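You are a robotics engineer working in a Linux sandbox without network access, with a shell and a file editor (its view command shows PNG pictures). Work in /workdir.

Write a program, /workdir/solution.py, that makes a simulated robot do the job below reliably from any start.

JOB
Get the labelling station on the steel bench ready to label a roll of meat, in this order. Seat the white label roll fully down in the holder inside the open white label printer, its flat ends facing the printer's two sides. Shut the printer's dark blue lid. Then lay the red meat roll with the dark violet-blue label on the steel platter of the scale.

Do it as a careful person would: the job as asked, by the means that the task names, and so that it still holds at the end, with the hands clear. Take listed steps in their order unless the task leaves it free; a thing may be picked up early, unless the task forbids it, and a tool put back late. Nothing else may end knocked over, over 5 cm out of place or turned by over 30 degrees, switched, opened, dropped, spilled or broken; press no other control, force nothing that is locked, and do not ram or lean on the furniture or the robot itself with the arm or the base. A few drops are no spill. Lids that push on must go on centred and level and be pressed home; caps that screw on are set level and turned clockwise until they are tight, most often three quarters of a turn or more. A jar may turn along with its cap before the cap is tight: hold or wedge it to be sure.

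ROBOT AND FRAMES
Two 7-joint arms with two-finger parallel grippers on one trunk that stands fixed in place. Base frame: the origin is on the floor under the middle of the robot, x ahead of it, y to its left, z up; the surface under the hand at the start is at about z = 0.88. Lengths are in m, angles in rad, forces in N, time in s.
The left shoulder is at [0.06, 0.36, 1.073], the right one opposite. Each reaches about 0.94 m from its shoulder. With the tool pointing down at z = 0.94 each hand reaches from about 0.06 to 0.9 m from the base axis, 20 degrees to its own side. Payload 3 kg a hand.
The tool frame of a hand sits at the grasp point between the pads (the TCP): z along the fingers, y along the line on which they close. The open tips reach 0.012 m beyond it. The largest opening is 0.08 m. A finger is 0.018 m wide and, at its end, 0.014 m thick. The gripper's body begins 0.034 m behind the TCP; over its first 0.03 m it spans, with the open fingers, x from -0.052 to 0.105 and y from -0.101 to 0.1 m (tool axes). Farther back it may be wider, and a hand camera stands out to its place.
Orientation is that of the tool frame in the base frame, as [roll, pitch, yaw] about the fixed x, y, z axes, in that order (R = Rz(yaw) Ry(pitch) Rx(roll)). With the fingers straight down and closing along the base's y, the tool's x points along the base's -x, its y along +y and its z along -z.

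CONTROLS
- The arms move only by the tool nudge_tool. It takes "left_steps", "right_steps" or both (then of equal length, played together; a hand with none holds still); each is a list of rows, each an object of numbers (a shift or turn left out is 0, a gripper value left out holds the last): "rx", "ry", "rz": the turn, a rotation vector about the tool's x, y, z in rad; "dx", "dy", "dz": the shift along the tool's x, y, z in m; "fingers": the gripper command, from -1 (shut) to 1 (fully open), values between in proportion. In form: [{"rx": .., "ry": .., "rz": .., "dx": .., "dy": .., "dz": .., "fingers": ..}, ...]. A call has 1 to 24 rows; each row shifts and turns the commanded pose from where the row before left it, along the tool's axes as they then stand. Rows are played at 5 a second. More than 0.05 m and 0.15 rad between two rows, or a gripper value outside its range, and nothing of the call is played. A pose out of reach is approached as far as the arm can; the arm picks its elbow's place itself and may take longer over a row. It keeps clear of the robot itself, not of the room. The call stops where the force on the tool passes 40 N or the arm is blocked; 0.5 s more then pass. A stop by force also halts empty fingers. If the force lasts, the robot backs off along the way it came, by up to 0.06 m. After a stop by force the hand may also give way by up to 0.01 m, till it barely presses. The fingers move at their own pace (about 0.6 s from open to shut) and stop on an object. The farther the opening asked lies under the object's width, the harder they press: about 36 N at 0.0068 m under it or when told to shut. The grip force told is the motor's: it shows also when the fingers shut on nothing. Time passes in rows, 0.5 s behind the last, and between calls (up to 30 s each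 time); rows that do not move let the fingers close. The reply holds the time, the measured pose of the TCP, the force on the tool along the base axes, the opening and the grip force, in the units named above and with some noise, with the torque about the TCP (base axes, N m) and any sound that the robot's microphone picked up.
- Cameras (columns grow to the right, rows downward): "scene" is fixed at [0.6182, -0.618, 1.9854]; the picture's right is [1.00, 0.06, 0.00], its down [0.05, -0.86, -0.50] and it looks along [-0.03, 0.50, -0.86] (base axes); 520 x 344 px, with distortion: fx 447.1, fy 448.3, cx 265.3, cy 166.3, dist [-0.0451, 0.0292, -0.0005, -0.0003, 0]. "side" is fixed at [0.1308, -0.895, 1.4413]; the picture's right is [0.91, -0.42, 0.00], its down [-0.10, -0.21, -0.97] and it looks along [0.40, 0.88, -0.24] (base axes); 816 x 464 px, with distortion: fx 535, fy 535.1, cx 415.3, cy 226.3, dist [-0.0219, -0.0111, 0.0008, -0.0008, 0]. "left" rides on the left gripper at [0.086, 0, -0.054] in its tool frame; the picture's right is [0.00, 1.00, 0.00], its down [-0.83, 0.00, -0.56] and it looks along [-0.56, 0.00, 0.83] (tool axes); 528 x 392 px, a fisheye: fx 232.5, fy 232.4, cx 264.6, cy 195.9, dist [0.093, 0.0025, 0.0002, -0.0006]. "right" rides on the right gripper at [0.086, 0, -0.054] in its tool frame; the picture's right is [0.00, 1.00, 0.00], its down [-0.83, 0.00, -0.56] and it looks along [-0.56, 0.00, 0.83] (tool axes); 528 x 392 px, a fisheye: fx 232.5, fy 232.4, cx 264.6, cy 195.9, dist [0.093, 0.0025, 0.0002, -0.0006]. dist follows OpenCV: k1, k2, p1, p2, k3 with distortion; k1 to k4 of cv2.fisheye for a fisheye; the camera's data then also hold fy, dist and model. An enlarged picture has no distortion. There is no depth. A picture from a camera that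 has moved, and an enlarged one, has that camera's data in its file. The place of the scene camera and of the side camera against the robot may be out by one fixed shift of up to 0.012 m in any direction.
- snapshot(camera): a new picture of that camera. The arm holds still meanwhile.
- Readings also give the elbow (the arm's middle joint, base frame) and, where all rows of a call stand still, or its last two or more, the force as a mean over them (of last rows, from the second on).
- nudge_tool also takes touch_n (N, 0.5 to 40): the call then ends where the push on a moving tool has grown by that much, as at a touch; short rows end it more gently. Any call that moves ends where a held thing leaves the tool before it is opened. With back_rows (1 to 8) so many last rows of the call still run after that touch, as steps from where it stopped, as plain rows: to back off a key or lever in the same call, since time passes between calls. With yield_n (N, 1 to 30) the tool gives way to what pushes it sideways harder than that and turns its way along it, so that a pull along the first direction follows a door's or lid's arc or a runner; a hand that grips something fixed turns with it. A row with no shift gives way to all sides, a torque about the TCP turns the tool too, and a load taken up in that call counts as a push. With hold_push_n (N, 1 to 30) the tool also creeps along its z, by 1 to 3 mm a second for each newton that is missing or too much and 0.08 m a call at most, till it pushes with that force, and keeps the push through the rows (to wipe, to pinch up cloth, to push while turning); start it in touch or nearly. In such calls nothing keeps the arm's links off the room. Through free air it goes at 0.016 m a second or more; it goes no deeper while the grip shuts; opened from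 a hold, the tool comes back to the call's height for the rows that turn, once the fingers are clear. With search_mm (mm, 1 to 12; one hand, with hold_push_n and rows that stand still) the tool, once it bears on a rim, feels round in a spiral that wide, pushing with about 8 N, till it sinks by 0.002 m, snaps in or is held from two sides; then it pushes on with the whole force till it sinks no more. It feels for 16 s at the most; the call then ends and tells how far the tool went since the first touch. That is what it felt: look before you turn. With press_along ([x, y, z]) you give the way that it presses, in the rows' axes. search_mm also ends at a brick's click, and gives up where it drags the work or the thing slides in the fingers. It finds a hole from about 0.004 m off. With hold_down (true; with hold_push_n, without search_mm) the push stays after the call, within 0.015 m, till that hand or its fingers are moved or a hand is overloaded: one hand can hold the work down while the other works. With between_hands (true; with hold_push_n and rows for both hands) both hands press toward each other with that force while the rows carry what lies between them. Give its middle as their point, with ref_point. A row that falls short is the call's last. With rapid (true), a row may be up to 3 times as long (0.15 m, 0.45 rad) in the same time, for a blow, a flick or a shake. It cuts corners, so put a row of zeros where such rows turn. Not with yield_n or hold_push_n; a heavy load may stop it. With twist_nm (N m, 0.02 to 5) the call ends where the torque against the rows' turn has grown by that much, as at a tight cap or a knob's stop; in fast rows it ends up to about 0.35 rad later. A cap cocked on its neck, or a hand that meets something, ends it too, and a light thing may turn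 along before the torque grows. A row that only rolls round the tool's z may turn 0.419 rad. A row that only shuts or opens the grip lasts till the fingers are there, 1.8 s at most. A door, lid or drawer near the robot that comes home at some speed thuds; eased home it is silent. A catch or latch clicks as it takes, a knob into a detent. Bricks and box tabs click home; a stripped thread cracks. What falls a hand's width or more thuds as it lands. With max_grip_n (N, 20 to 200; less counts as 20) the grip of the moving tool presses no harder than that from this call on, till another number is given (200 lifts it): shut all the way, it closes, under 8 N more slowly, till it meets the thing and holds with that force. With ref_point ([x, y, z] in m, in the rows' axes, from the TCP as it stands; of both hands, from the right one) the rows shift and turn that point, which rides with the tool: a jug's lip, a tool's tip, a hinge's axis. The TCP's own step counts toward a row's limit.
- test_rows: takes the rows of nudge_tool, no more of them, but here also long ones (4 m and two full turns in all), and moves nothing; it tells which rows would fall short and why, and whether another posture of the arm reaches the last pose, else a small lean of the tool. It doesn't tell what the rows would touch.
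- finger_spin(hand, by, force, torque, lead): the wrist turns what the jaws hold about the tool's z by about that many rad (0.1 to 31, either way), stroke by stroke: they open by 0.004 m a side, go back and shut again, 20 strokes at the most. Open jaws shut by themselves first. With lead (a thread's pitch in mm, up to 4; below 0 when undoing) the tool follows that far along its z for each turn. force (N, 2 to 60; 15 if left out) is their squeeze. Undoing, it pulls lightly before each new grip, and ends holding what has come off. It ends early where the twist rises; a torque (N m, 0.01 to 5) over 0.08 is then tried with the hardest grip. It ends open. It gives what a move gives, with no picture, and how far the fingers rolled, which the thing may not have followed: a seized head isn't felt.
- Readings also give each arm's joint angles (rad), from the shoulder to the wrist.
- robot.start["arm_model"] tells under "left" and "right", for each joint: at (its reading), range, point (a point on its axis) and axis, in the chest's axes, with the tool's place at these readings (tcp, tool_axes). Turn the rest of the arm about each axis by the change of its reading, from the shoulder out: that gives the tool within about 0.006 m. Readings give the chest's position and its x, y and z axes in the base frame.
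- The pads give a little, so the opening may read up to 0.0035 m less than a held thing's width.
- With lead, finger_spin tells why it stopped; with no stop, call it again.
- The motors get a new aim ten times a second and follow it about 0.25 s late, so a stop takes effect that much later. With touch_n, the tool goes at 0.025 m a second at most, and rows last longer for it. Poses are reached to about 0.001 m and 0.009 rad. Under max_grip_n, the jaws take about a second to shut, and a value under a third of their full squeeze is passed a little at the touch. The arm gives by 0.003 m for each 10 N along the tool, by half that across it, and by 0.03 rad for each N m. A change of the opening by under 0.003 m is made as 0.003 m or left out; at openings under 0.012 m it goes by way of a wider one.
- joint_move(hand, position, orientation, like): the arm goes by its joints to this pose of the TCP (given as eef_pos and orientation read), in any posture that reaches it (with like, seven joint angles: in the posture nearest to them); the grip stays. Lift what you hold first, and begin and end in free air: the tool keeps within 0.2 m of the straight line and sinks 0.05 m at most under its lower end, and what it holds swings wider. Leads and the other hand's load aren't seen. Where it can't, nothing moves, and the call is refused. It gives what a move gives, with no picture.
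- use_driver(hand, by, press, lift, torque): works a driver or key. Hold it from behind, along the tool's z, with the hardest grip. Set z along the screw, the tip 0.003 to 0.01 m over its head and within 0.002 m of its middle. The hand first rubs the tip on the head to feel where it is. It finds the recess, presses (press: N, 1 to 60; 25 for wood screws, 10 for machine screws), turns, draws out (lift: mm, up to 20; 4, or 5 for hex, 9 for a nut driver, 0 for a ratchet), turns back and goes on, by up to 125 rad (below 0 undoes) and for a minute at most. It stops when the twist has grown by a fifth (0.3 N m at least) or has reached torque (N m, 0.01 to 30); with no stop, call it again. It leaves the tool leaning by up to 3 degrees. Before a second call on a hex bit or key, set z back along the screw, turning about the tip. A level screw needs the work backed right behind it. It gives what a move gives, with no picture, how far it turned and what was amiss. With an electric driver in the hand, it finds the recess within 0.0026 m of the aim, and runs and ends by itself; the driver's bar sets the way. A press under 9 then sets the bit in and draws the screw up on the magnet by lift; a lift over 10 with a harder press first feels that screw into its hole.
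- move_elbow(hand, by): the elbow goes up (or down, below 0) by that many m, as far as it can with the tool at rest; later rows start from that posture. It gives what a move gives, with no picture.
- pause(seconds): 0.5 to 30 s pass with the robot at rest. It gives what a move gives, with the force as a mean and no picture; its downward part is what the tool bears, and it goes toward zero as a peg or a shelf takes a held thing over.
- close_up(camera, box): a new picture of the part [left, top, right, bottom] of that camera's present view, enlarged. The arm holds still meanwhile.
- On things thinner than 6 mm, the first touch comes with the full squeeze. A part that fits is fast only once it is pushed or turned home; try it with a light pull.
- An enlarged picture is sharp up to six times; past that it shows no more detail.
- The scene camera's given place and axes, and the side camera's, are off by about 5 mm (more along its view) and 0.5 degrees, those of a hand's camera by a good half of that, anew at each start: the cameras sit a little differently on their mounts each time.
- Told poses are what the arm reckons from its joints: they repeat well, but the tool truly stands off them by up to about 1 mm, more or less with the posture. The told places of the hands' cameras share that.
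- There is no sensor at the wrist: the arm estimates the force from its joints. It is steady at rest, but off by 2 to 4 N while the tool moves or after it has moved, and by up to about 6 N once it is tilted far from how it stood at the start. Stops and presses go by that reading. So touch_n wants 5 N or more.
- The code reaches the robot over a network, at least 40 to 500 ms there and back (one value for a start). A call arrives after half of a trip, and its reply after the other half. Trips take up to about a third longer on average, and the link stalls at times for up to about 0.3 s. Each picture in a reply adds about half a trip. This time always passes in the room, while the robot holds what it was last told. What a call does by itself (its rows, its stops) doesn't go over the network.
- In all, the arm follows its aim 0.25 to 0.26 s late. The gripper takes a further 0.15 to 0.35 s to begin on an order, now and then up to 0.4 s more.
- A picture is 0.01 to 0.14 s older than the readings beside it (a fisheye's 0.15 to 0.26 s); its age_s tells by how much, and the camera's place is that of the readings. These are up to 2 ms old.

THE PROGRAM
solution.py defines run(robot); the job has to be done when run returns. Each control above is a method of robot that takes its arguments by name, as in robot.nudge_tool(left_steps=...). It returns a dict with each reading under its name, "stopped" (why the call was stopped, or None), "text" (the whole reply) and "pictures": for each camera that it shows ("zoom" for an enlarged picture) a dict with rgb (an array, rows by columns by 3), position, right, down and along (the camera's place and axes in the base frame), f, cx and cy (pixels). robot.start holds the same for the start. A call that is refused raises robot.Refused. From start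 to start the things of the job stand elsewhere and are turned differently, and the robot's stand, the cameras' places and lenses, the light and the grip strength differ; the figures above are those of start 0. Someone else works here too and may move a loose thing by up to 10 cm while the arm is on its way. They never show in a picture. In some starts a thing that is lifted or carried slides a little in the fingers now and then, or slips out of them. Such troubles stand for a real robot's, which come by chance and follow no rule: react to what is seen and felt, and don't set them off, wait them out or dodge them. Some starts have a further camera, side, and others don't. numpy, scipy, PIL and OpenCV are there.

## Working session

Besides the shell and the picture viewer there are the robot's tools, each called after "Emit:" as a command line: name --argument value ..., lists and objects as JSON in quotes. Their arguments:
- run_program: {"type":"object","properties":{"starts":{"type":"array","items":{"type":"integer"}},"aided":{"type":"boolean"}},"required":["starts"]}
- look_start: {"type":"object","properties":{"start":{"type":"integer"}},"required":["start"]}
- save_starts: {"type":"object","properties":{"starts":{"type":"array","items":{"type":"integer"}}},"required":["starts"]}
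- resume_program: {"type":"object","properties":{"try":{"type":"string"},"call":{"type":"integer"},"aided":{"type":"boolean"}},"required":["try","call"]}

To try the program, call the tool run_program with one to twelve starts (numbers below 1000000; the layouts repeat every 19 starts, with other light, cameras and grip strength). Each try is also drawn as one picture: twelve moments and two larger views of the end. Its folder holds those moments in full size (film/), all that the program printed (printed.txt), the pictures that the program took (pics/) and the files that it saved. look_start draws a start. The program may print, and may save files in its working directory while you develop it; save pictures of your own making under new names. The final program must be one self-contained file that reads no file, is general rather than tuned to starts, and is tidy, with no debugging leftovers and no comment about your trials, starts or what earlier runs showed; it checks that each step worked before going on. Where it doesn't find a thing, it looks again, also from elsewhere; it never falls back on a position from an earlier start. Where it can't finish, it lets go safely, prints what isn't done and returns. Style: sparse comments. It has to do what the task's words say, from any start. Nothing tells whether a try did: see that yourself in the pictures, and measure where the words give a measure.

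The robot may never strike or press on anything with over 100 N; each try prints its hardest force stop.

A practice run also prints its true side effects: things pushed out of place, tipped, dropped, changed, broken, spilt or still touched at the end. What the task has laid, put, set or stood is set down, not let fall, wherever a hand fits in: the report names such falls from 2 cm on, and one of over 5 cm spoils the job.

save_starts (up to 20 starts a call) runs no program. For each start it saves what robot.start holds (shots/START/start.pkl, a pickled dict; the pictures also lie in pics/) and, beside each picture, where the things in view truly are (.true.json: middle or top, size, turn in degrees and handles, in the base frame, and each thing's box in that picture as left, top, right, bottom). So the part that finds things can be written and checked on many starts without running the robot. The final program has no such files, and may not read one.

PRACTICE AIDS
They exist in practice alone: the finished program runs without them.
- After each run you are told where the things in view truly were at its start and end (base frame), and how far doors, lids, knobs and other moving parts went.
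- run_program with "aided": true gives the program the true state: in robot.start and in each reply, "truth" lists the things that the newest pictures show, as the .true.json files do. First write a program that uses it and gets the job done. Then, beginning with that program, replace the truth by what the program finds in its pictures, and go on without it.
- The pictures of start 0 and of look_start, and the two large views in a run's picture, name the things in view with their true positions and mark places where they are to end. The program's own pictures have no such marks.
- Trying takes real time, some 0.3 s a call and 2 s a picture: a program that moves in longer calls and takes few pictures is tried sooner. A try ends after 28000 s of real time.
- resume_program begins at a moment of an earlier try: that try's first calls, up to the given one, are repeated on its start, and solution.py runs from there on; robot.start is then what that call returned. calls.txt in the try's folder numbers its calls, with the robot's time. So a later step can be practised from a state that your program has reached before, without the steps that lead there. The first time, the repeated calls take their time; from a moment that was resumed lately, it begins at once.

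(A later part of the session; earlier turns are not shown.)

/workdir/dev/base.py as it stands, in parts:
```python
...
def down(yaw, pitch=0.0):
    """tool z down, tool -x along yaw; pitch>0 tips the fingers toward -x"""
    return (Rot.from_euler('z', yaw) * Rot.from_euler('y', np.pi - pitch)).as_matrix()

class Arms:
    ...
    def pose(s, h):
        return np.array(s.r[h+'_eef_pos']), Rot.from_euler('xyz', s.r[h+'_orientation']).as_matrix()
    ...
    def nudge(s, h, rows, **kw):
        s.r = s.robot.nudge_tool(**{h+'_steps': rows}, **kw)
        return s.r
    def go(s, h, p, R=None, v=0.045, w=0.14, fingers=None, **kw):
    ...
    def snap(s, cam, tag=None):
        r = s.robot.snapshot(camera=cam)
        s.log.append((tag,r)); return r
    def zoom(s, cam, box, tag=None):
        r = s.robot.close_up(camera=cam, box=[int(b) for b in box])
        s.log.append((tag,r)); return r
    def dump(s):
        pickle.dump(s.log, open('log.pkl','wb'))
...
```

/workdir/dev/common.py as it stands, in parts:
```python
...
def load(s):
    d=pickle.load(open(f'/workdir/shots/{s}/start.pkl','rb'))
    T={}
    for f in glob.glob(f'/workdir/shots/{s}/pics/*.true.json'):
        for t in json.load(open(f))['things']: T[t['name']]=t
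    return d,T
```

Emit:
run_program --starts '[0]' --aided true

```text
start 0: the program ran to its end; ended at 10 s after 13 calls; force stops 0; side effects: none; picture: runs/002_start0/film.png
truly, at the start (base frame, m): label roll middle [0.401, -0.099, 0.923], turned 84.0 degrees; label bay top [0.517, -0.328, 0.911], turned -110.0 degrees; printer lid middle [0.645, -0.375, 1.131], turned to 105.0 degrees (shut 0.0, open 105.0); one-pound ground sirloin roll middle [0.265, 0.261, 0.911], turned -73.0 degrees; scale platter top [0.766, 0.021, 0.98], turned -90.0 degrees; lid spring pin middle [0.411, -0.338, 1.001], slid to 0.007 (shut -0.001, open 0.007); lid release middle [0.379, -0.359, 0.997], turned to -0.0 degrees (shut 0.0, open 14.0)
truly, at the end (base frame, m): label roll middle [0.401, -0.099, 0.923], turned 84.0 degrees; label bay top [0.517, -0.328, 0.911], turned -110.0 degrees; printer lid middle [0.645, -0.375, 1.131], turned to 105.0 degrees (shut 0.0, open 105.0); one-pound ground sirloin roll middle [0.265, 0.261, 0.911], turned -73.0 degrees; scale platter top [0.766, 0.021, 0.98], turned -90.0 degrees; lid spring pin middle [0.411, -0.338, 1.001], slid to 0.007 (shut -0.001, open 0.007); lid release middle [0.379, -0.359, 0.997], turned to -0.0 degrees (shut 0.0, open 14.0); sale key middle [0.517, -0.064, 0.931], slid to -0.0 (shut 0.0, open 0.002); tare key middle [0.517, -0.009, 0.931], slid to -0.0 (shut 0.0, open 0.002); print key middle [0.517, -0.119, 0.931], slid to -0.0 (shut 0.0, open 0.002); steak key middle [0.517, 0.046, 0.931], slid to -0.0 (shut 0.0, open 0.002); label printer middle [0.513, -0.331, 0.94], turned -110.0 degrees; chuck key middle [0.517, 0.101, 0.931], slid to -0.0 (shut 0.0, open 0.002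); beef key middle [0.517, 0.156, 0.931], slid to -0.0 (shut 0.0, open 0.002); label scale middle [0.7, 0.019, 0.93], turned -90.0 degrees; scanner key middle [0.55, 0.277, 0.911], slid to -0.0 (shut 0.0, open 0.002)
truly, parts that move: printer lid turns from 0 (shut) to 105 (open) degrees: 105 at the start, 105 to 105 on the way, 105 at the end; lid spring pin slides from -1 (shut) to 7 (open) mm: 7 at the start, 7 to 7 on the way, 7 at the end; lid release turns from 0 (shut) to 14 (open) degrees: -0 at the start, -0 to -0 on the way, -0 at the end; print key slides from 0 (shut) to 2 (open) mm: -0 at the start, -0 to -0 on the way, -0 at the end; sale key slides from 0 (shut) to 2 (open) mm: -0 at the start, -0 to -0 on the way, -0 at the end; tare key slides from 0 (shut) to 2 (open) mm: -0 at the start, -0 to -0 on the way, -0 at the end; steak key slides from 0 (shut) to 2 (open) mm: -0 at the start, -0 to -0 on the way, -0 at the end; right drawer slides from 0 (shut) to 400 (open) mm: 0 at the start, 0 to 0 on the way, 0 at the end
3.0, 'tilt': 0, 'foot_top_z': [0.88,
go right [ 0.4888 -0.3177  1.15  ] err [-0.9  0.3  0.5] [-0.001 -0.001  0.001] F [-3.1, 0.6, 1.6] w 0.0801 None [] t 2.0
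clock: 2.0
left_eef_pos: [0.4068, 0.0529, 1.3709]
left_orientation: [3.142, 0.0, -3.141]
left_contact_force: [1.0, 0.9, 1.1]
left_torque: [-0.09, -0.02, 0.05]
left_width: 0.0801
left_gripper_force: 0.0
left_joint angles: [0.611, -0.176, 0.096, 1.484, 0.017, 1.834, 0.71]
left_elbow: [0.0759, 0.339, 1.3989]
right_eef_pos: [0.4879, -0.3174, 1.1505]
right_orientation: [3.141, 0.001, 2.792]
right_contact_force: [-3.1, 0.6, 1.6]
right_torque: [0.04, -0.15, -0.15]
right_width: 0.0801
right_gripper_force: 0.0
right_joint angles: [0.044, -0.405, 0.047, 2.285, 0.019, 1.26, 0.431]
right_elbow: [0.011, -0.3579, 1.3959]
right joints allow a turn about the tool's z of: [1.745, -5.061]
chest position: [-0.0002, -0.0, 1.073]
chest axes: [[1.0, 0.0, 0.0002], [0.0, 1.0, 0.0], [-0.0002, 0.0, 1.0]]
dict_keys(['stopped', 'text', 'clock', 'left_eef_pos', 'left_orientation', 'left_contact_force', 'left_torque', 'left_width', 'left_gripper_force', 'left_joint angles', 'left_elbow', 'right_eef_pos', 'right_orientation', 'right_contact_force', 'right_torque', 'right_width', 'right_gripper_force', 'right_joint angles', 'right_elbow', "right joints allow a turn about the tool's z of", 'chest position', 'chest axes', 'truth', 'pictures'])
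taken
dict_keys(['stopped', 'text', 'taken', 'truth', 'pictures'])
2.23 times; it has an f, cx and cy of its own
{'position': array([ 0.4077, -0.2877,  1.2045]), 'right': array([ 3.413e-01,  9.400e-01, -8.000e-04]), 'down': array([ 0.7765, -0.2815,  0.5637]), 'along': array([ 0.5296, -0.193 , -0.826 ]), 'f': 518.6, 'cx': 265.5, 'cy': 417.7, 'age_s': 0.185, 'rgb': (528, 528, 3)}
go right [ 0.517 -0.328  1.05 ] err [ 0.1 -0.7 -0.8] [ 0.002  0.002 -0.001] F [-1.2, 0.4, 0.7] w 0.0801 None [] t 3.4
{'position': array([ 0.6182, -0.618 ,  1.9854]), 'right': array([0.9985, 0.0552, 0.    ]), 'down': array([ 0.0477, -0.8631, -0.5027]), 'along': array([-0.0277,  0.502 , -0.8644]), 'f': 1181.3, 'cx': 340.8, 'cy': -115.4, 'age_s': 0.099, 'rgb': (347, 520, 3)}
go right [ 0.47   -0.3109  1.15  ] err [0.4 0.5 0.1] [-0.    -0.004 -0.001] F [-1.2, 1.4, -0.6] w 0.0801 None [] t 4.9
go right [ 0.4076 -0.3946  1.15  ] err [ 0.2  0.2 -0.4] [-0.004  0.    -0.005] F [-0.8, 1.0, 0.1] w 0.0801 None [] t 7.3
go left [ 0.4  -0.05  1.1 ] err [-0.1  0.   0.1] [-0.002  0.    -0.001] F [-0.2, -0.1, 0.2] w 0.0801 None [] t 9.4
```

```bash
cd /workdir; ls -R runs/002_start0; cat runs/002_start0/calls.txt; python3 -c "
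import cv2,glob,numpy as np
fs=sorted(glob.glob('runs/002_start0/pics/*.png'))
ims=[]
for f in fs:
    if '000_' in f: continue
    im=cv2.imread(f); c=np.zeros((528,528,3),np.uint8); 
    if im.shape[1]>528: im=cv2.resize(im,None,fx=528/im.shape[1],fy=528/im.shape[1],interpolation=cv2.INTER_AREA)
    c[:im.shape[0],:im.shape[1]]=im[:528]; ims.append(c)
while len(ims)%3: ims.append(ims[0]*0)
cv2.imwrite('dev/m.png',np.vstack([np.hstack(ims[i:i+3]) for i in range(0,len(ims),3)]))
"
```

```text
runs/002_start0:
calls.txt
film
film.png
log.pkl
pics
printed.txt
solution.py

runs/002_start0/film:
00_0s.png
01_0s.png
02_0s.png
03_7s.png
04_7s.png
05_7s.png
06_7s.png
07_7s.png
08_7s.png
09_10s.png
10_10s.png
11_10s.png

runs/002_start0/pics:
000_left.json
000_left.png
000_right.json
000_right.png
000_scene.json
000_scene.png
000_side.json
000_side.png
002_right.json
002_right.png
003_zoom.json
003_zoom.png
005_right.json
005_right.png
006_zoom.json
006_zoom.png
007_zoom.json
007_zoom.png
011_right.json
011_right.png
013_left.json
013_left.png
014_side.json
014_side.png
1 2.0 s nudge_tool
2 2.1 s snapshot
3 2.2 s close_up
4 3.4 s nudge_tool
5 3.5 s snapshot
6 3.6 s close_up
7 3.7 s close_up
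8 4.9 s nudge_tool
9 7.3 s nudge_tool
10 7.4 s snapshot
11 9.4 s nudge_tool
12 9.5 s snapshot
13 9.6 s snapshot
```

View /workdir/dev/m.png

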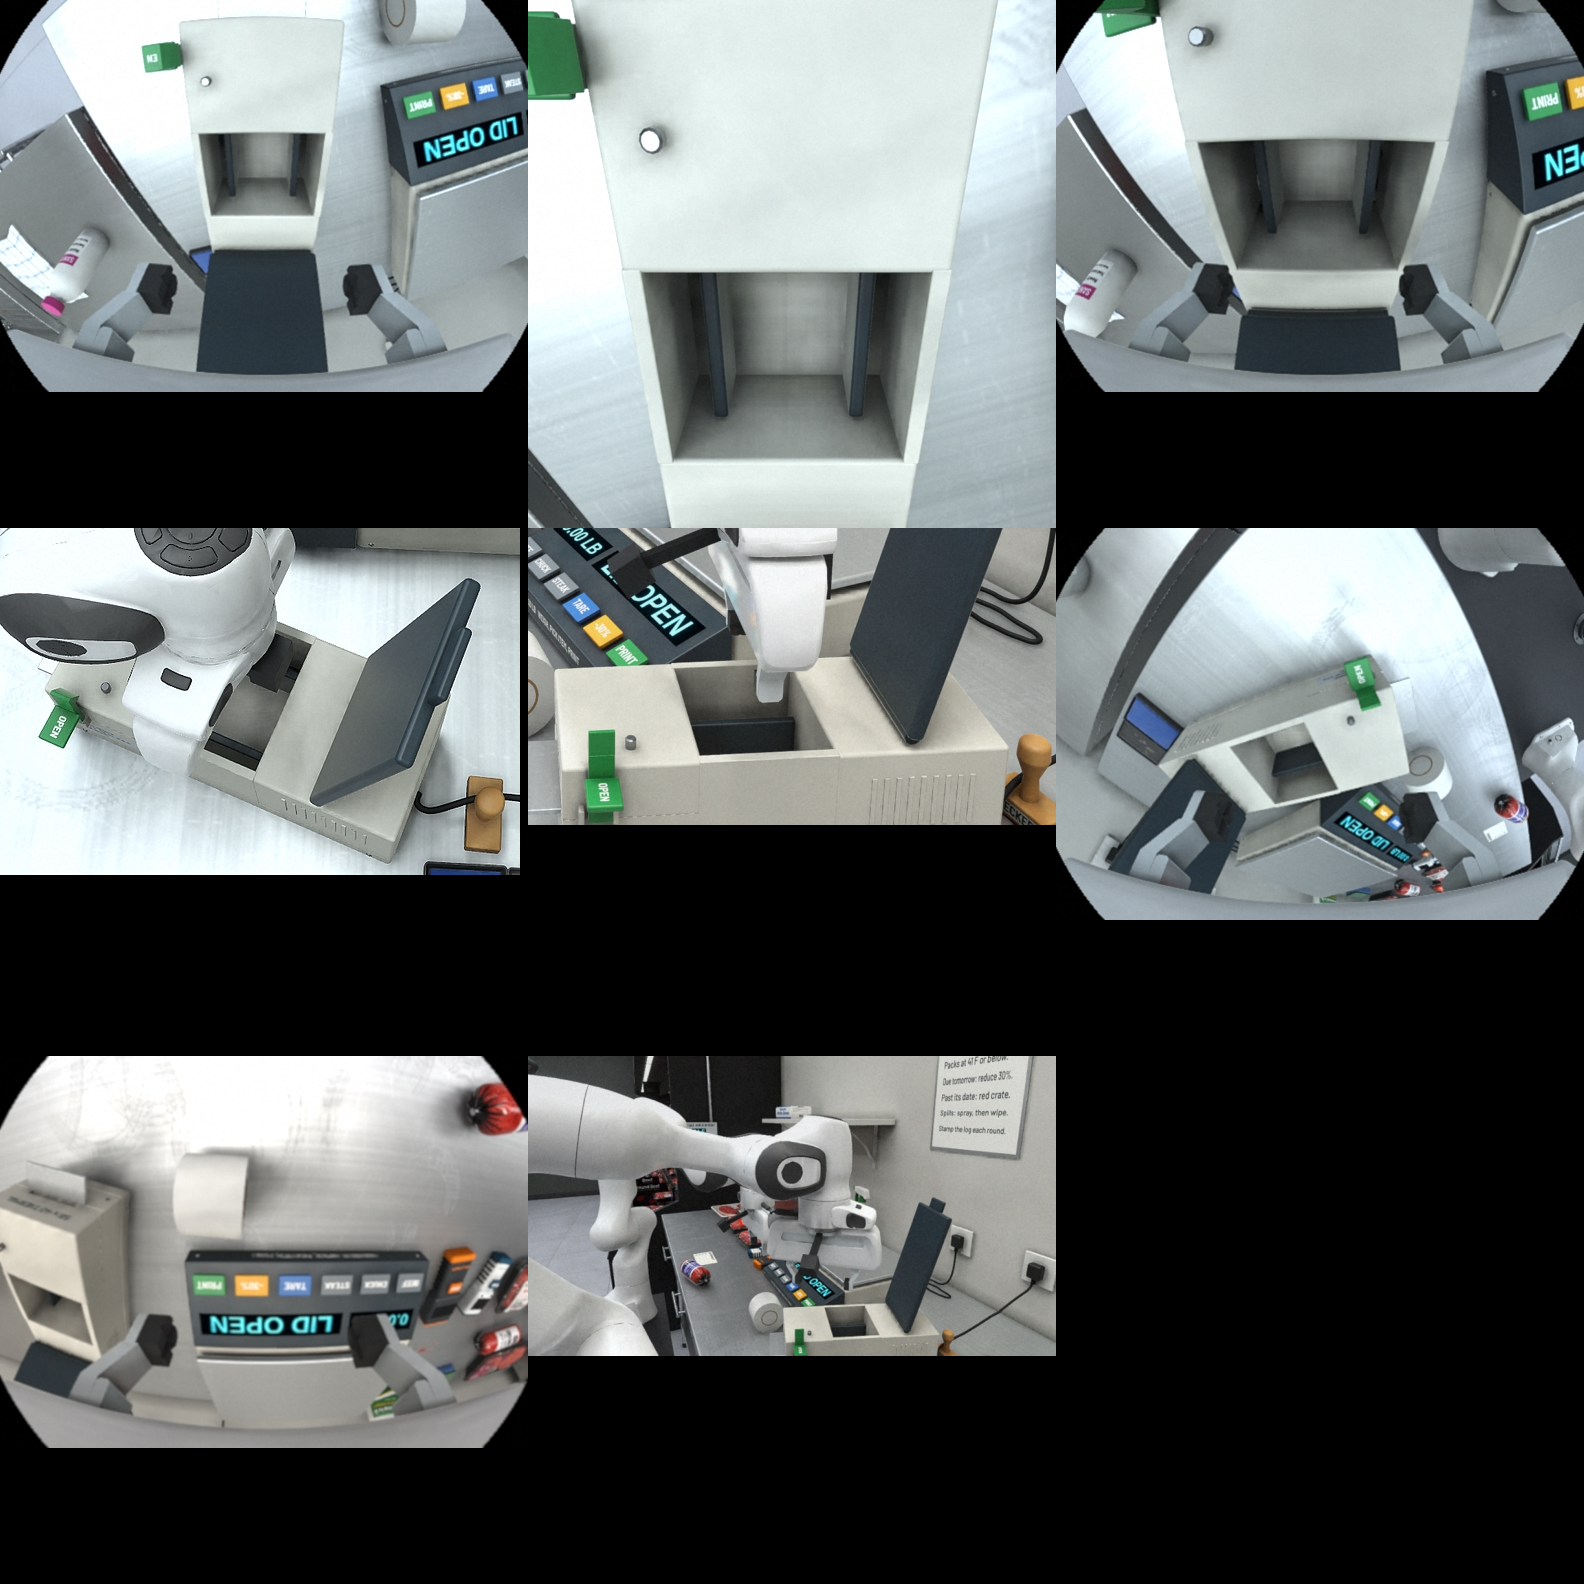

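```bash
cd /workdir; cat > dev/cam.py <<'EOF'
import numpy as np, cv2, json
class Cam:
    def __init__(s, p):
        s.rgb = p.get('rgb')
        s.pos = np.array(p['position'], float)
        R = np.array([p['right'], p['down'], p['along']], float)
        u,_,vt=np.linalg.svd(R); s.R=u@vt
        s.f = np.array([p['f'], p.get('fy', p['f'])]); s.c = np.array([p['cx'], p['cy']])
        s.model = p.get('model'); s.k = np.array(p.get('dist', np.zeros(5)), float)
    def project(s, P):
        Q = (np.asarray(P,float) - s.pos) @ s.R.T
        k=s.k
        if s.model == 'fisheye':
            r = np.hypot(Q[...,0], Q[...,1]) + 1e-12
            t = np.arctan2(r, Q[...,2]); t2=t*t
            d = t*(1+t2*(k[0]+t2*(k[1]+t2*(k[2]+t2*k[3]))))
            xy = Q[...,:2]*(d/r)[...,None]
        else:
            xy = Q[...,:2]/np.maximum(Q[...,2:],1e-3)
            if s.model:
                x,y=xy[...,0],xy[...,1]; r2=np.minimum(x*x+y*y,1.5)
                g=1+r2*(k[0]+r2*(k[1]+r2*k[4]))
                xy=np.stack([x*g+2*k[2]*x*y+k[3]*(r2+2*x*x), y*g+k[2]*(r2+2*y*y)+2*k[3]*x*y],-1)
        return xy*s.f+s.c
    def ray(s, uv):
        xy=(np.asarray(uv,float)-s.c)/s.f; k=s.k
        if s.model=='fisheye':
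            d=np.linalg.norm(xy,axis=-1)+1e-12; t=d.copy()
            for _ in range(12):
                t2=t*t; t=d/(1+t2*(k[0]+t2*(k[1]+t2*(k[2]+t2*k[3]))))
            Q=np.concatenate([xy*(np.sin(t)/d)[...,None],np.cos(t)[...,None]],-1)
        else:
            q=xy.copy()
            if s.model:
                for _ in range(8):
                    x,y=q[...,0],q[...,1]; r2=x*x+y*y
                    g=1+r2*(k[0]+r2*(k[1]+r2*k[4]))
                    q=(xy-np.stack([2*k[2]*x*y+k[3]*(r2+2*x*x),k[2]*(r2+2*y*y)+2*k[3]*x*y],-1))/g[...,None]
            Q=np.concatenate([q,np.ones(q.shape[:-1]+(1,))],-1); Q/=np.linalg.norm(Q,axis=-1,keepdims=True)
        return Q@s.R
    def on_plane(s, uv, z):
        d=s.ray(uv); return s.pos+d*((z-s.pos[2])/d[...,2])[...,None]
    def sample(s,P,img=None):
        uv=s.project(P).astype(np.float32)
        return cv2.remap(s.rgb if img is None else img,uv[...,0],uv[...,1],cv2.INTER_LINEAR)
def loadpic(f):
    p=json.load(open(f.replace('.png','.json'))); p['rgb']=cv2.imread(f)[:,:,::-1].copy(); return Cam(p)
def tri(cams,uvs):
    A=np.zeros((3,3)); b=np.zeros(3)
    for c,uv in zip(cams,uvs):
        d=c.ray(np.array(uv,float)); M=np.eye(3)-np.outer(d,d); A+=M; b+=M@c.pos
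    X=np.linalg.solve(A,b)
    return X,[np.round(c.project(X)-uv,1) for c,uv in zip(cams,uvs)]
EOF
python3 -c "
import sys; sys.path.insert(0,'dev')
from cam import *
yaw=np.radians(-20); b=np.array([np.cos(yaw),np.sin(yaw),0]); l=np.array([-np.sin(yaw),np.cos(yaw),0]); o=np.array([0.517,-0.328,0])
P='runs/002_start0/pics/'
c=loadpic(P+'003_zoom.png')
def loc(X): return np.round([(X-o)@b,(X-o)@l,X[2]],4)
for n,uv in dict(fl=(112,270),fr=(406,270),bl=(145,460),br=(376,461),ofl=(96,270),ofr=(422,270),obl=(133,463),obr=(388,463)).items():
    print(n,loc(c.on_plane(np.array(uv,float),1.0)))
# ortho views of the top
ims=[]
for f in ['002_right','005_right','011_right','006_zoom','007_zoom']:
    c=loadpic(P+f+'.png')
    u,v=np.meshgrid(np.arange(-0.2,0.2,0.0005),np.arange(0.12,-0.12,-0.0005))
    im=c.sample(o+u[...,None]*b+v[...,None]*l+[0,0,1.0])[:,:,::-1].copy()
    for x in np.arange(-0.2,0.2,0.05): cv2.line(im,(int((x+0.2)*2000),0),(int((x+0.2)*2000),480),(0,0,255),1)
    for y in np.arange(-0.1,0.11,0.05): cv2.line(im,(0,int((0.12-y)*2000)),(800,int((0.12-y)*2000)),(0,0,255),1)
    ims.append(im[:480,:800])
cv2.imwrite('dev/m.png',np.vstack([np.hstack(ims[:2]),np.hstack(ims[2:4])]))
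"
```

```text
fl [-0.0483 -0.061   1.    ]
fr [-0.0485  0.0565  1.    ]
bl [ 0.049  -0.0605  1.    ]
br [0.0495 0.0564 1.    ]
ofl [-0.0483 -0.0674  1.    ]
ofr [-0.0485  0.0629  1.    ]
obl [ 0.051  -0.0668  1.    ]
obr [0.0508 0.0626 1.    ]
```

View /workdir/dev/m.png

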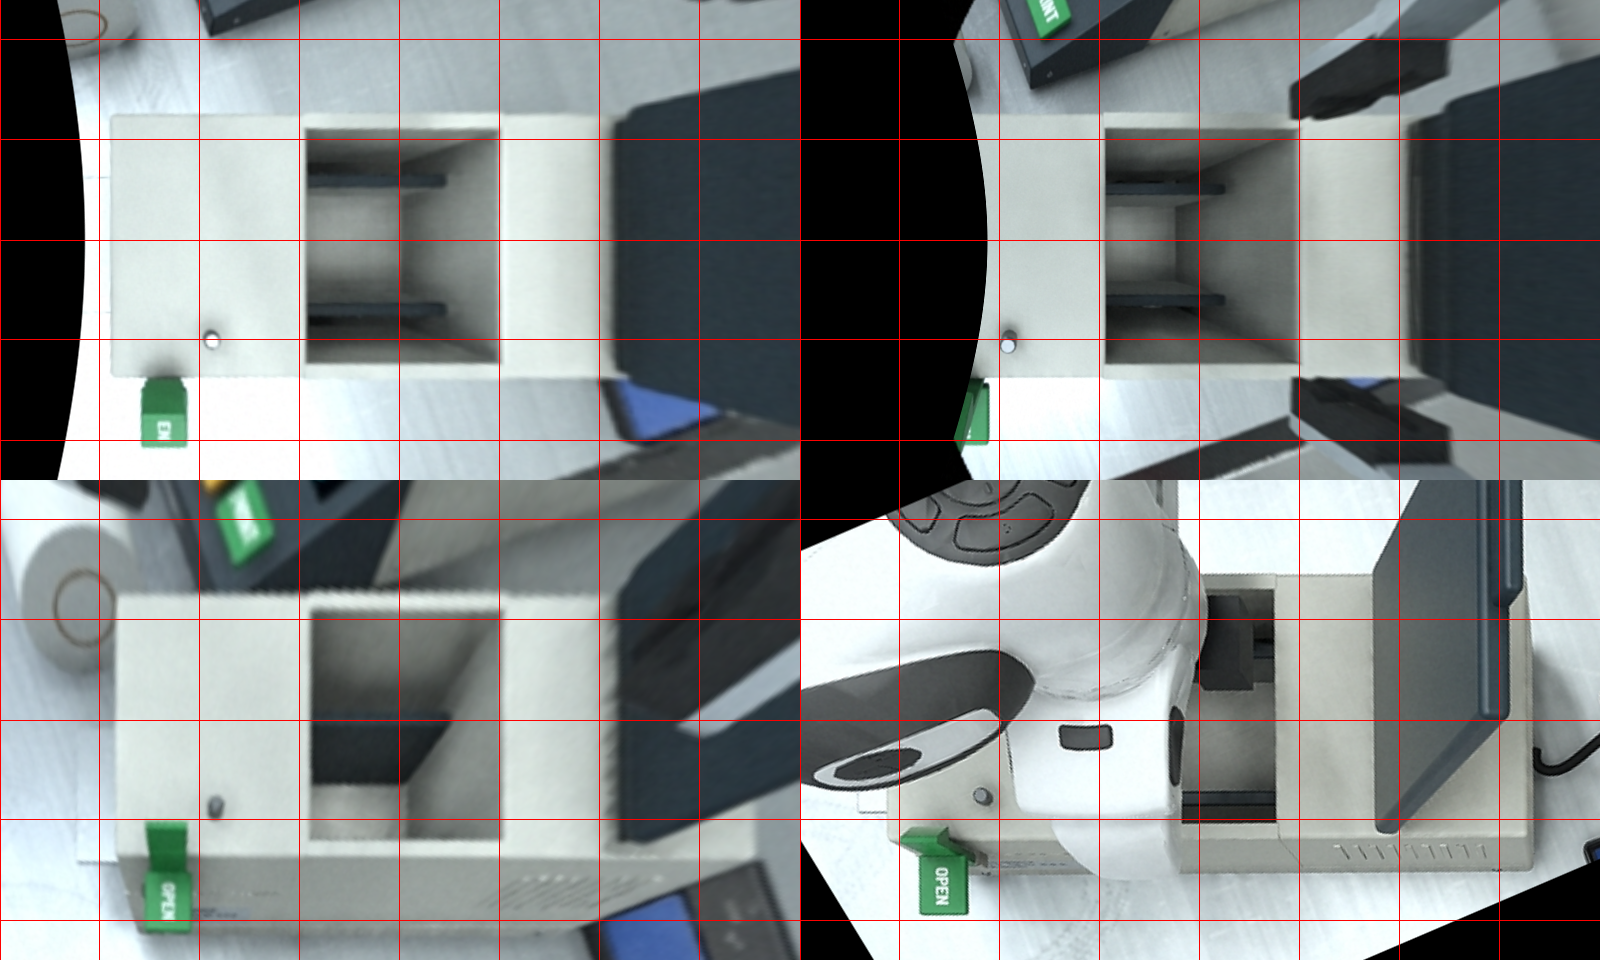

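```bash
cd /workdir; cat > dev/mont.py <<'EOF'
import cv2,sys,glob,numpy as np
def mont(fs,out='/workdir/dev/m.png',cols=3,W=528,H=400):
    ims=[]
    for f in fs:
        im=cv2.imread(f) if isinstance(f,str) else f
        k=min(W/im.shape[1],H/im.shape[0])
        if abs(k-1)>0.03: im=cv2.resize(im,None,fx=k,fy=k,interpolation=cv2.INTER_AREA if k<1 else cv2.INTER_CUBIC)
        c=np.zeros((H,W,3),np.uint8); im=im[:H,:W]; c[:im.shape[0],:im.shape[1]]=im
        if isinstance(f,str): cv2.putText(c,f.split('/')[-1][:-4],(3,16),0,0.5,(0,0,255),1)
        ims.append(c)
    while len(ims)%cols: ims.append(ims[0]*0)
    cv2.imwrite(out,np.vstack([np.hstack(ims[i:i+cols]) for i in range(0,len(ims),cols)]))
if __name__=='__main__':
    fs=[f for f in sorted(glob.glob(sys.argv[1]+'/pics/*.png')) if '000_' not in f]
    if len(sys.argv)>2: fs=fs[int(sys.argv[2]):int(sys.argv[3])]
    mont(fs)
EOF
cat dev/base.py dev/cam.py > solution.py; cat >> solution.py <<'EOF'

def run(robot):
    A=Arms(robot)
    side=Cam(robot.start['pictures']['side']); scene=Cam(robot.start['pictures']['scene'])
    def zs(P,half=45,cam='side'):
        u,v=(side if cam=='side' else scene).project(np.array(P)); H=464 if cam=='side' else 344
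        v=min(v,H-half)
        return A.zoom(cam,[u-half*1.3,v-half,u+half*1.3,v+half])
    def T(r,n):
        return [t for t in r['truth'] if t['name']==n] if isinstance(r['truth'],list) else r['truth']
    bay=np.array([0.517,-0.328,0.0]); yaw=np.radians(-20)
    b=np.array([np.cos(yaw),np.sin(yaw),0]); l=np.array([-np.sin(yaw),np.cos(yaw),0])
    A.go('left',[0.33,0.42,1.25],down(0))
    roll=np.array([0.401,-0.099,0.9225]); ry=np.radians(84-90)
    A.go('right', [0.35,-0.3,1.2], down(np.radians(62)))
    zs([0.35,-0.3,1.23],55)
    A.go('right', roll+[0,0,0.15], down(ry+np.pi/2))
    A.snap('right')
    A.go('right', roll+[0,0,0.10], down(ry))
    A.snap('right')
    A.go('right', roll+[0,0,0.027], down(ry),v=0.02)
    A.snap('right')
    r=A.nudge('right',[dict(fingers=-1)]); print(r['right_width'],r['right_gripper_force'])
    A.go('right', roll+[0,0,0.15])
    A.snap('right')
    r=A.go('right', bay+[0,0,1.085], down(yaw))
    r=A.snap('right'); print(T(r,'label roll'))
    r=A.go('right', bay+[0,0,0.975], down(yaw),v=0.01,touch_n=8); print(r['text'].split('\n')[-3:])
    r=A.snap('right'); print(T(r,'label roll'))
    zs(bay+[0,0,1.0],45)
    r=A.nudge('right',[dict(fingers=0.069/0.04-1),{},{}]); print(r['right_width'],r['right_contact_force'])
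    A.go('right', bay+[0,0,1.10], down(yaw),v=0.02)
    r=A.snap('right'); print(T(r,'label roll'))
    # lid
    piv=bay+0.103*b+[0,0,1.007]
    def lid(a,rad,off): 
        a=np.radians(a); return piv+rad*(-np.cos(a)*b+[0,0,np.sin(a)])+off*(np.sin(a)*b+[0,0,np.cos(a)])
    A.go('right', bay+[0,0,1.32], down(yaw),fingers=-1)
    r=A.go('right', lid(105,0.25,0.04)+[0,0,0.08], down(yaw))
    A.zoom('right',[164,100,364,300])
    A.go('right', lid(105,0.255,0.03), down(yaw),v=0.02,touch_n=8)
    zs(lid(105,0.25,0),45)
    for a in [95,85,70,55]:
        r=A.go('right', lid(a,0.25,0.018), down(yaw),v=0.02)
        r=A.snap('side'); print(a,[t['now'] for t in T(r,'printer lid')])
    A.dump()
EOF
```

```text
(no output)
```

Emit:
run_program --starts '[0]' --aided true

```text
start 0: the program ran to its end; ended at 38 s after 33 calls; force stops 0; side effects: none; picture: runs/003_start0/film.png
truly, at the start (base frame, m): label roll middle [0.401, -0.099, 0.923], turned 84.0 degrees; label bay top [0.517, -0.328, 0.911], turned -110.0 degrees; printer lid middle [0.645, -0.375, 1.131], turned to 105.0 degrees (shut 0.0, open 105.0); one-pound ground sirloin roll middle [0.265, 0.261, 0.911], turned -73.0 degrees; scale platter top [0.766, 0.021, 0.98], turned -90.0 degrees; lid spring pin middle [0.411, -0.338, 1.001], slid to 0.007 (shut -0.001, open 0.007); lid release middle [0.379, -0.359, 0.997], turned to -0.0 degrees (shut 0.0, open 14.0)
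truly, at the end (base frame, m): label roll middle [0.516, -0.328, 0.956], turned 70.0 degrees; printer lid middle [0.544, -0.338, 1.111], turned to 54.1 degrees (shut 0.0, open 105.0); one-pound ground sirloin roll middle [0.265, 0.261, 0.911], turned -73.0 degrees; scale platter top [0.766, 0.021, 0.98], turned -90.0 degrees; lid spring pin middle [0.411, -0.338, 1.001], slid to 0.007 (shut -0.001, open 0.007); lid release middle [0.379, -0.359, 0.997], turned to -0.0 degrees (shut 0.0, open 14.0); label printer middle [0.513, -0.331, 0.94], turned -110.0 degrees; print key middle [0.517, -0.119, 0.931], slid to -0.0 (shut 0.0, open 0.002); log card middle [0.33, 0.45, 0.88], turned -90.0 degrees; sale key middle [0.517, -0.064, 0.931], slid to -0.0 (shut 0.0, open 0.002); thermometer key middle [0.548, 0.382, 0.913], slid to -0.0 (shut 0.0, open 0.002); rubber stamp middle [0.74, -0.402, 0.918], turned -93.0 degrees; tare key middle [0.517, -0.009, 0.931], slid to -0.0 (shut 0.0, open 0.002); infrared thermometer middle [0.565, 0.38, 0.897], turned -96.0 degrees; scanner key middle [0.55, 0.277, 0.911], slid to -0.0 (shut 0.0, open 0.002); small ground beef pack middle [0.57, 0.54, 0.905], turned -85.0 degrees
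truly, parts that move: printer lid turns from 0 (shut) to 105 (open) degrees: 105 at the start, 54.1 to 105 on the way, 54.1 at the end; lid spring pin slides from -1 (shut) to 7 (open) mm: 7 at the start, 7 to 7 on the way, 7 at the end; lid release turns from 0 (shut) to 14 (open) degrees: -0 at the start, -0 to -0 on the way, -0 at the end; thermometer key slides from 0 (shut) to 2 (open) mm: -0 at the start, -0 to -0 on the way, -0 at the end; scanner key slides from 0 (shut) to 2 (open) mm: -0 at the start, -0 to -0 on the way, -0 at the end; print key slides from 0 (shut) to 2 (open) mm: -0 at the start, -0 to -0 on the way, -0 at the end; sale key slides from 0 (shut) to 2 (open) mm: -0 at the start, -0 to -0 on the way, -0 at the end; tare key slides from 0 (shut) to 2 (open) mm: -0 at the start, -0 to -0 on the way, -0 at the end
7
go right [ 0.401  -0.099   1.0225] err [0.6 0.4 0.1] [0.001 0.    0.005] F [0.2, -0.2, -0.4] w 0.0801 None [] t 9.8
go right [ 0.401  -0.099   0.9495] err [ 0.1 -0.2  0.3] [-0.001  0.    -0.   ] F [-1.0, 1.4, 0.6] w 0.0801 None [] t 11.3
0.0624 35.9
go right [ 0.401  -0.099   1.0725] err [ 0.4  0.4 -0.1] [-0.     0.002  0.002] F [-2.1, 0.2, -2.9] w 0.0624 None [] t 14.2
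go right [ 0.517 -0.328  1.085] err [1.8 0.3 0.2] [ 0.002 -0.004 -0.007] F [0.6, 0.2, -2.1] w 0.0624 None [] t 16.3
[{'name': 'label roll', 'centre': [0.518, -0.328, 1.058], 'size': [0.062, 0.085, 0.085], 'yaw': 71.0, 'tilt': 0, 'foot_top_z': [1.016, 1.101]}]
go right [ 0.517 -0.328  0.975] err [-1.2  0.1  6.3] [ 0.002 -0.002  0.001] F [-2.0, 0.8, -1.2] w 0.0624 stopped in row 12 (right hand): the force on the tool changed by as much as was asked; the commanded pose now lies on the row's line, as far along as the tool got [] t 21.6
['chest position: [0.0, -0.0001, 1.073]', 'chest axes: [[1.0, 0.0, 0.0], [0.0, 1.0, 0.0001], [0.0, -0.0001, 1.0]]', "stopped in row 12 (right hand): the force on the tool changed by as much as was asked; the commanded pose now lies on the row's line, as far along as the tool got"]
[{'name': 'label roll', 'centre': [0.516, -0.328, 0.955], 'size': [0.062, 0.085, 0.085], 'yaw': 70.0, 'tilt': 0, 'foot_top_z': [0.912, 0.998]}]
0.0693 [-2.1, 0.2, 0.7]
go right [ 0.517 -0.328  1.1  ] err [ 0.9  0.3 -0.7] [ 0.006  0.003 -0.   ] F [-0.8, 1.2, 0.3] w 0.0693 None [] t 25.2
[{'name': 'label roll', 'centre': [0.516, -0.328, 0.955], 'size': [0.062, 0.085, 0.085], 'yaw': 70.0, 'tilt': 0, 'foot_top_z': [0.912, 0.997]}]
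go right [ 0.517 -0.328  1.32 ] err [-1.7  0.  -0.1] [ 0.002 -0.005 -0.   ] F [-1.5, -1.2, 0.8] w 0.0 None [] t 26.9
go right [ 0.7109 -0.3986  1.3181] err [-4.1  1.2 -0.4] [-0.005  0.002  0.007] F [-1.6, -0.4, 0.0] w 0.0 None [] t 28.9
go right [ 0.703  -0.3957  1.2455] err [ 0.3 -0.2 -0.1] [ 0.004 -0.    -0.001] F [-0.7, 0.4, -0.3] w 0.0 None [] t 32.5
go right [ 0.6511 -0.3768  1.2545] err [-0.2 -0.5 -1.1] [ 0.004 -0.    -0.001] F [-1.0, -0.3, -0.8] w 0.0 None [] t 33.7
95 [94.7]
go right [ 0.6102 -0.3619  1.2576] err [0.4 0.3 0.7] [-0.006  0.002 -0.001] F [-0.7, 0.8, -0.1] w 0.0 None [] t 35.0
85 [85.3]
go right [ 0.5493 -0.3398  1.2481] err [-0.8 -0.2  0.1] [ 0.002 -0.002 -0.001] F [-0.5, 0.0, 1.4] w 0.0 None [] t 36.6
70 [69.5]
go right [ 0.4929 -0.3192  1.2221] err [ 0.   1.  -0.7] [ 0.002 -0.003  0.008] F [1.2, -0.4, -0.6] w 0.0 None [] t 38.1
55 [54.1]
```

```bash
cd /workdir; python3 dev/mont.py runs/003_start0 0 12
```

```text
(no output)
```

View /workdir/dev/m.png

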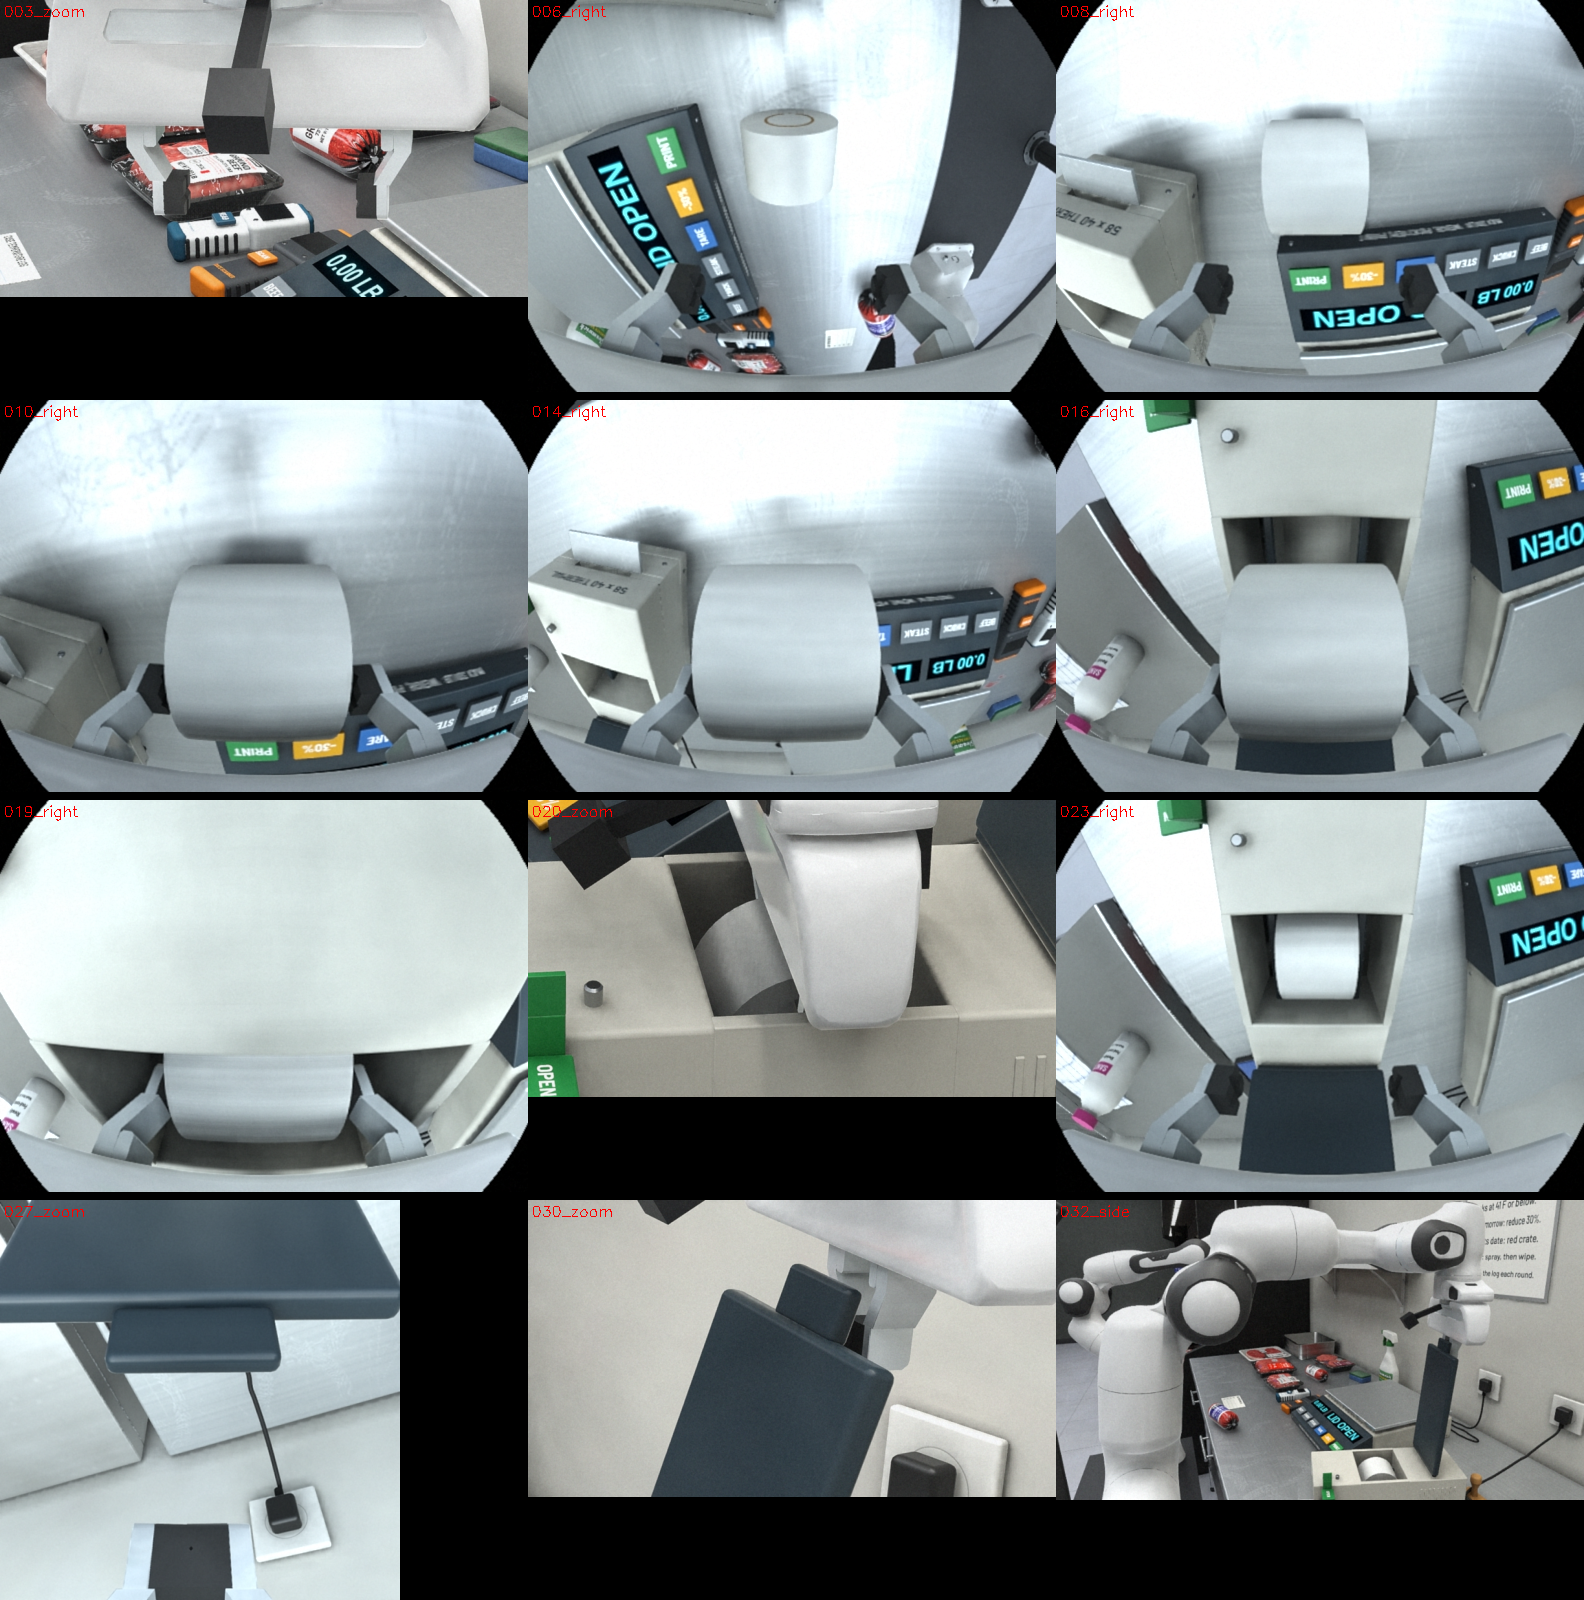

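```bash
cd /workdir; cat dev/base.py dev/cam.py > solution.py; cat >> solution.py <<'EOF'

def run(robot):
    A=Arms(robot)
    side=Cam(robot.snapshot(camera='side')['pictures']['side']); scene=Cam(robot.snapshot(camera='scene')['pictures']['scene'])
    A.r=robot.pause(seconds=0.5)
    def zs(P,half=45,cam='side'):
        u,v=(side if cam=='side' else scene).project(np.array(P)); H=464 if cam=='side' else 344
        v=min(v,H-half)
        return A.zoom(cam,[u-half*1.3,v-half,u+half*1.3,v+half])
    def T(r,n):
        return [t for t in r['truth'] if t['name']==n] if isinstance(r['truth'],list) else r['truth']
    bay=np.array([0.517,-0.328,0.0]); yaw=np.radians(-20)
    b=np.array([np.cos(yaw),np.sin(yaw),0]); l=np.array([-np.sin(yaw),np.cos(yaw),0])
    piv=bay+0.103*b+[0,0,1.007]
    def lid(a,rad,off): 
        a=np.radians(a); return piv+rad*(-np.cos(a)*b+[0,0,np.sin(a)])+off*(np.sin(a)*b+[0,0,np.cos(a)])
    for a in [40,25,12,5]:
        r=A.go('right', lid(a,0.225,0.020), down(yaw),v=0.02)
        r=A.snap('side'); print(a,[t['now'] for t in T(r,'printer lid')])
    for i in range(3):
        p,_=A.pose('right')
        r=A.go('right', [p[0],p[1],1.015], down(yaw),v=0.005,touch_n=10); print(r['text'].split('\n')[-3:], [k for k in r if 'sound' in k or 'hear' in k])
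        r=A.zoom('side',[380,330,660,464]); print([t['now'] for t in T(r,'printer lid')])
    p,_=A.pose('right')
    A.go('right', p+[0,0,0.15], down(yaw),fingers=1)
    r=A.snap('right'); print([t['now'] for t in T(r,'printer lid')])
    A.go('right', [0.35,-0.35,1.3], down(0))
    meat=np.array([0.265,0.261,0.911]); my=np.radians(-73)
    A.go('left', meat+[0,0,0.15], down(my))
    A.snap('left')
    A.go('left', meat+[0,0,0.004], down(my),v=0.02)
    A.snap('left')
    r=A.nudge('left',[dict(fingers=-1),{},{}],max_grip_n=20); print(r['left_width'],r['left_gripper_force'])
    A.go('left', meat+[0,0,0.15]); r=A.snap('left'); print(T(r,'one-pound ground sirloin roll'))
    r=robot.pause(seconds=1); print(r['left_contact_force'],r['left_torque'])
    A.go('left', [0.72,0.02,1.06],down(my))
    r=A.snap('left');print(T(r,'one-pound ground sirloin roll'))
    r=A.go('left', [0.72,0.02,1.0],down(my),v=0.01,touch_n=6); 
    r=A.nudge('left',[dict(fingers=1),{},{}])
    A.go('left', [0.72,0.02,1.12],down(my),v=0.02)
    A.go('left', [0.5,0.1,1.25],down(0))
    r=A.snap('left');print(T(r,'one-pound ground sirloin roll'))
    A.dump()
EOF
```

```text
(no output)
```

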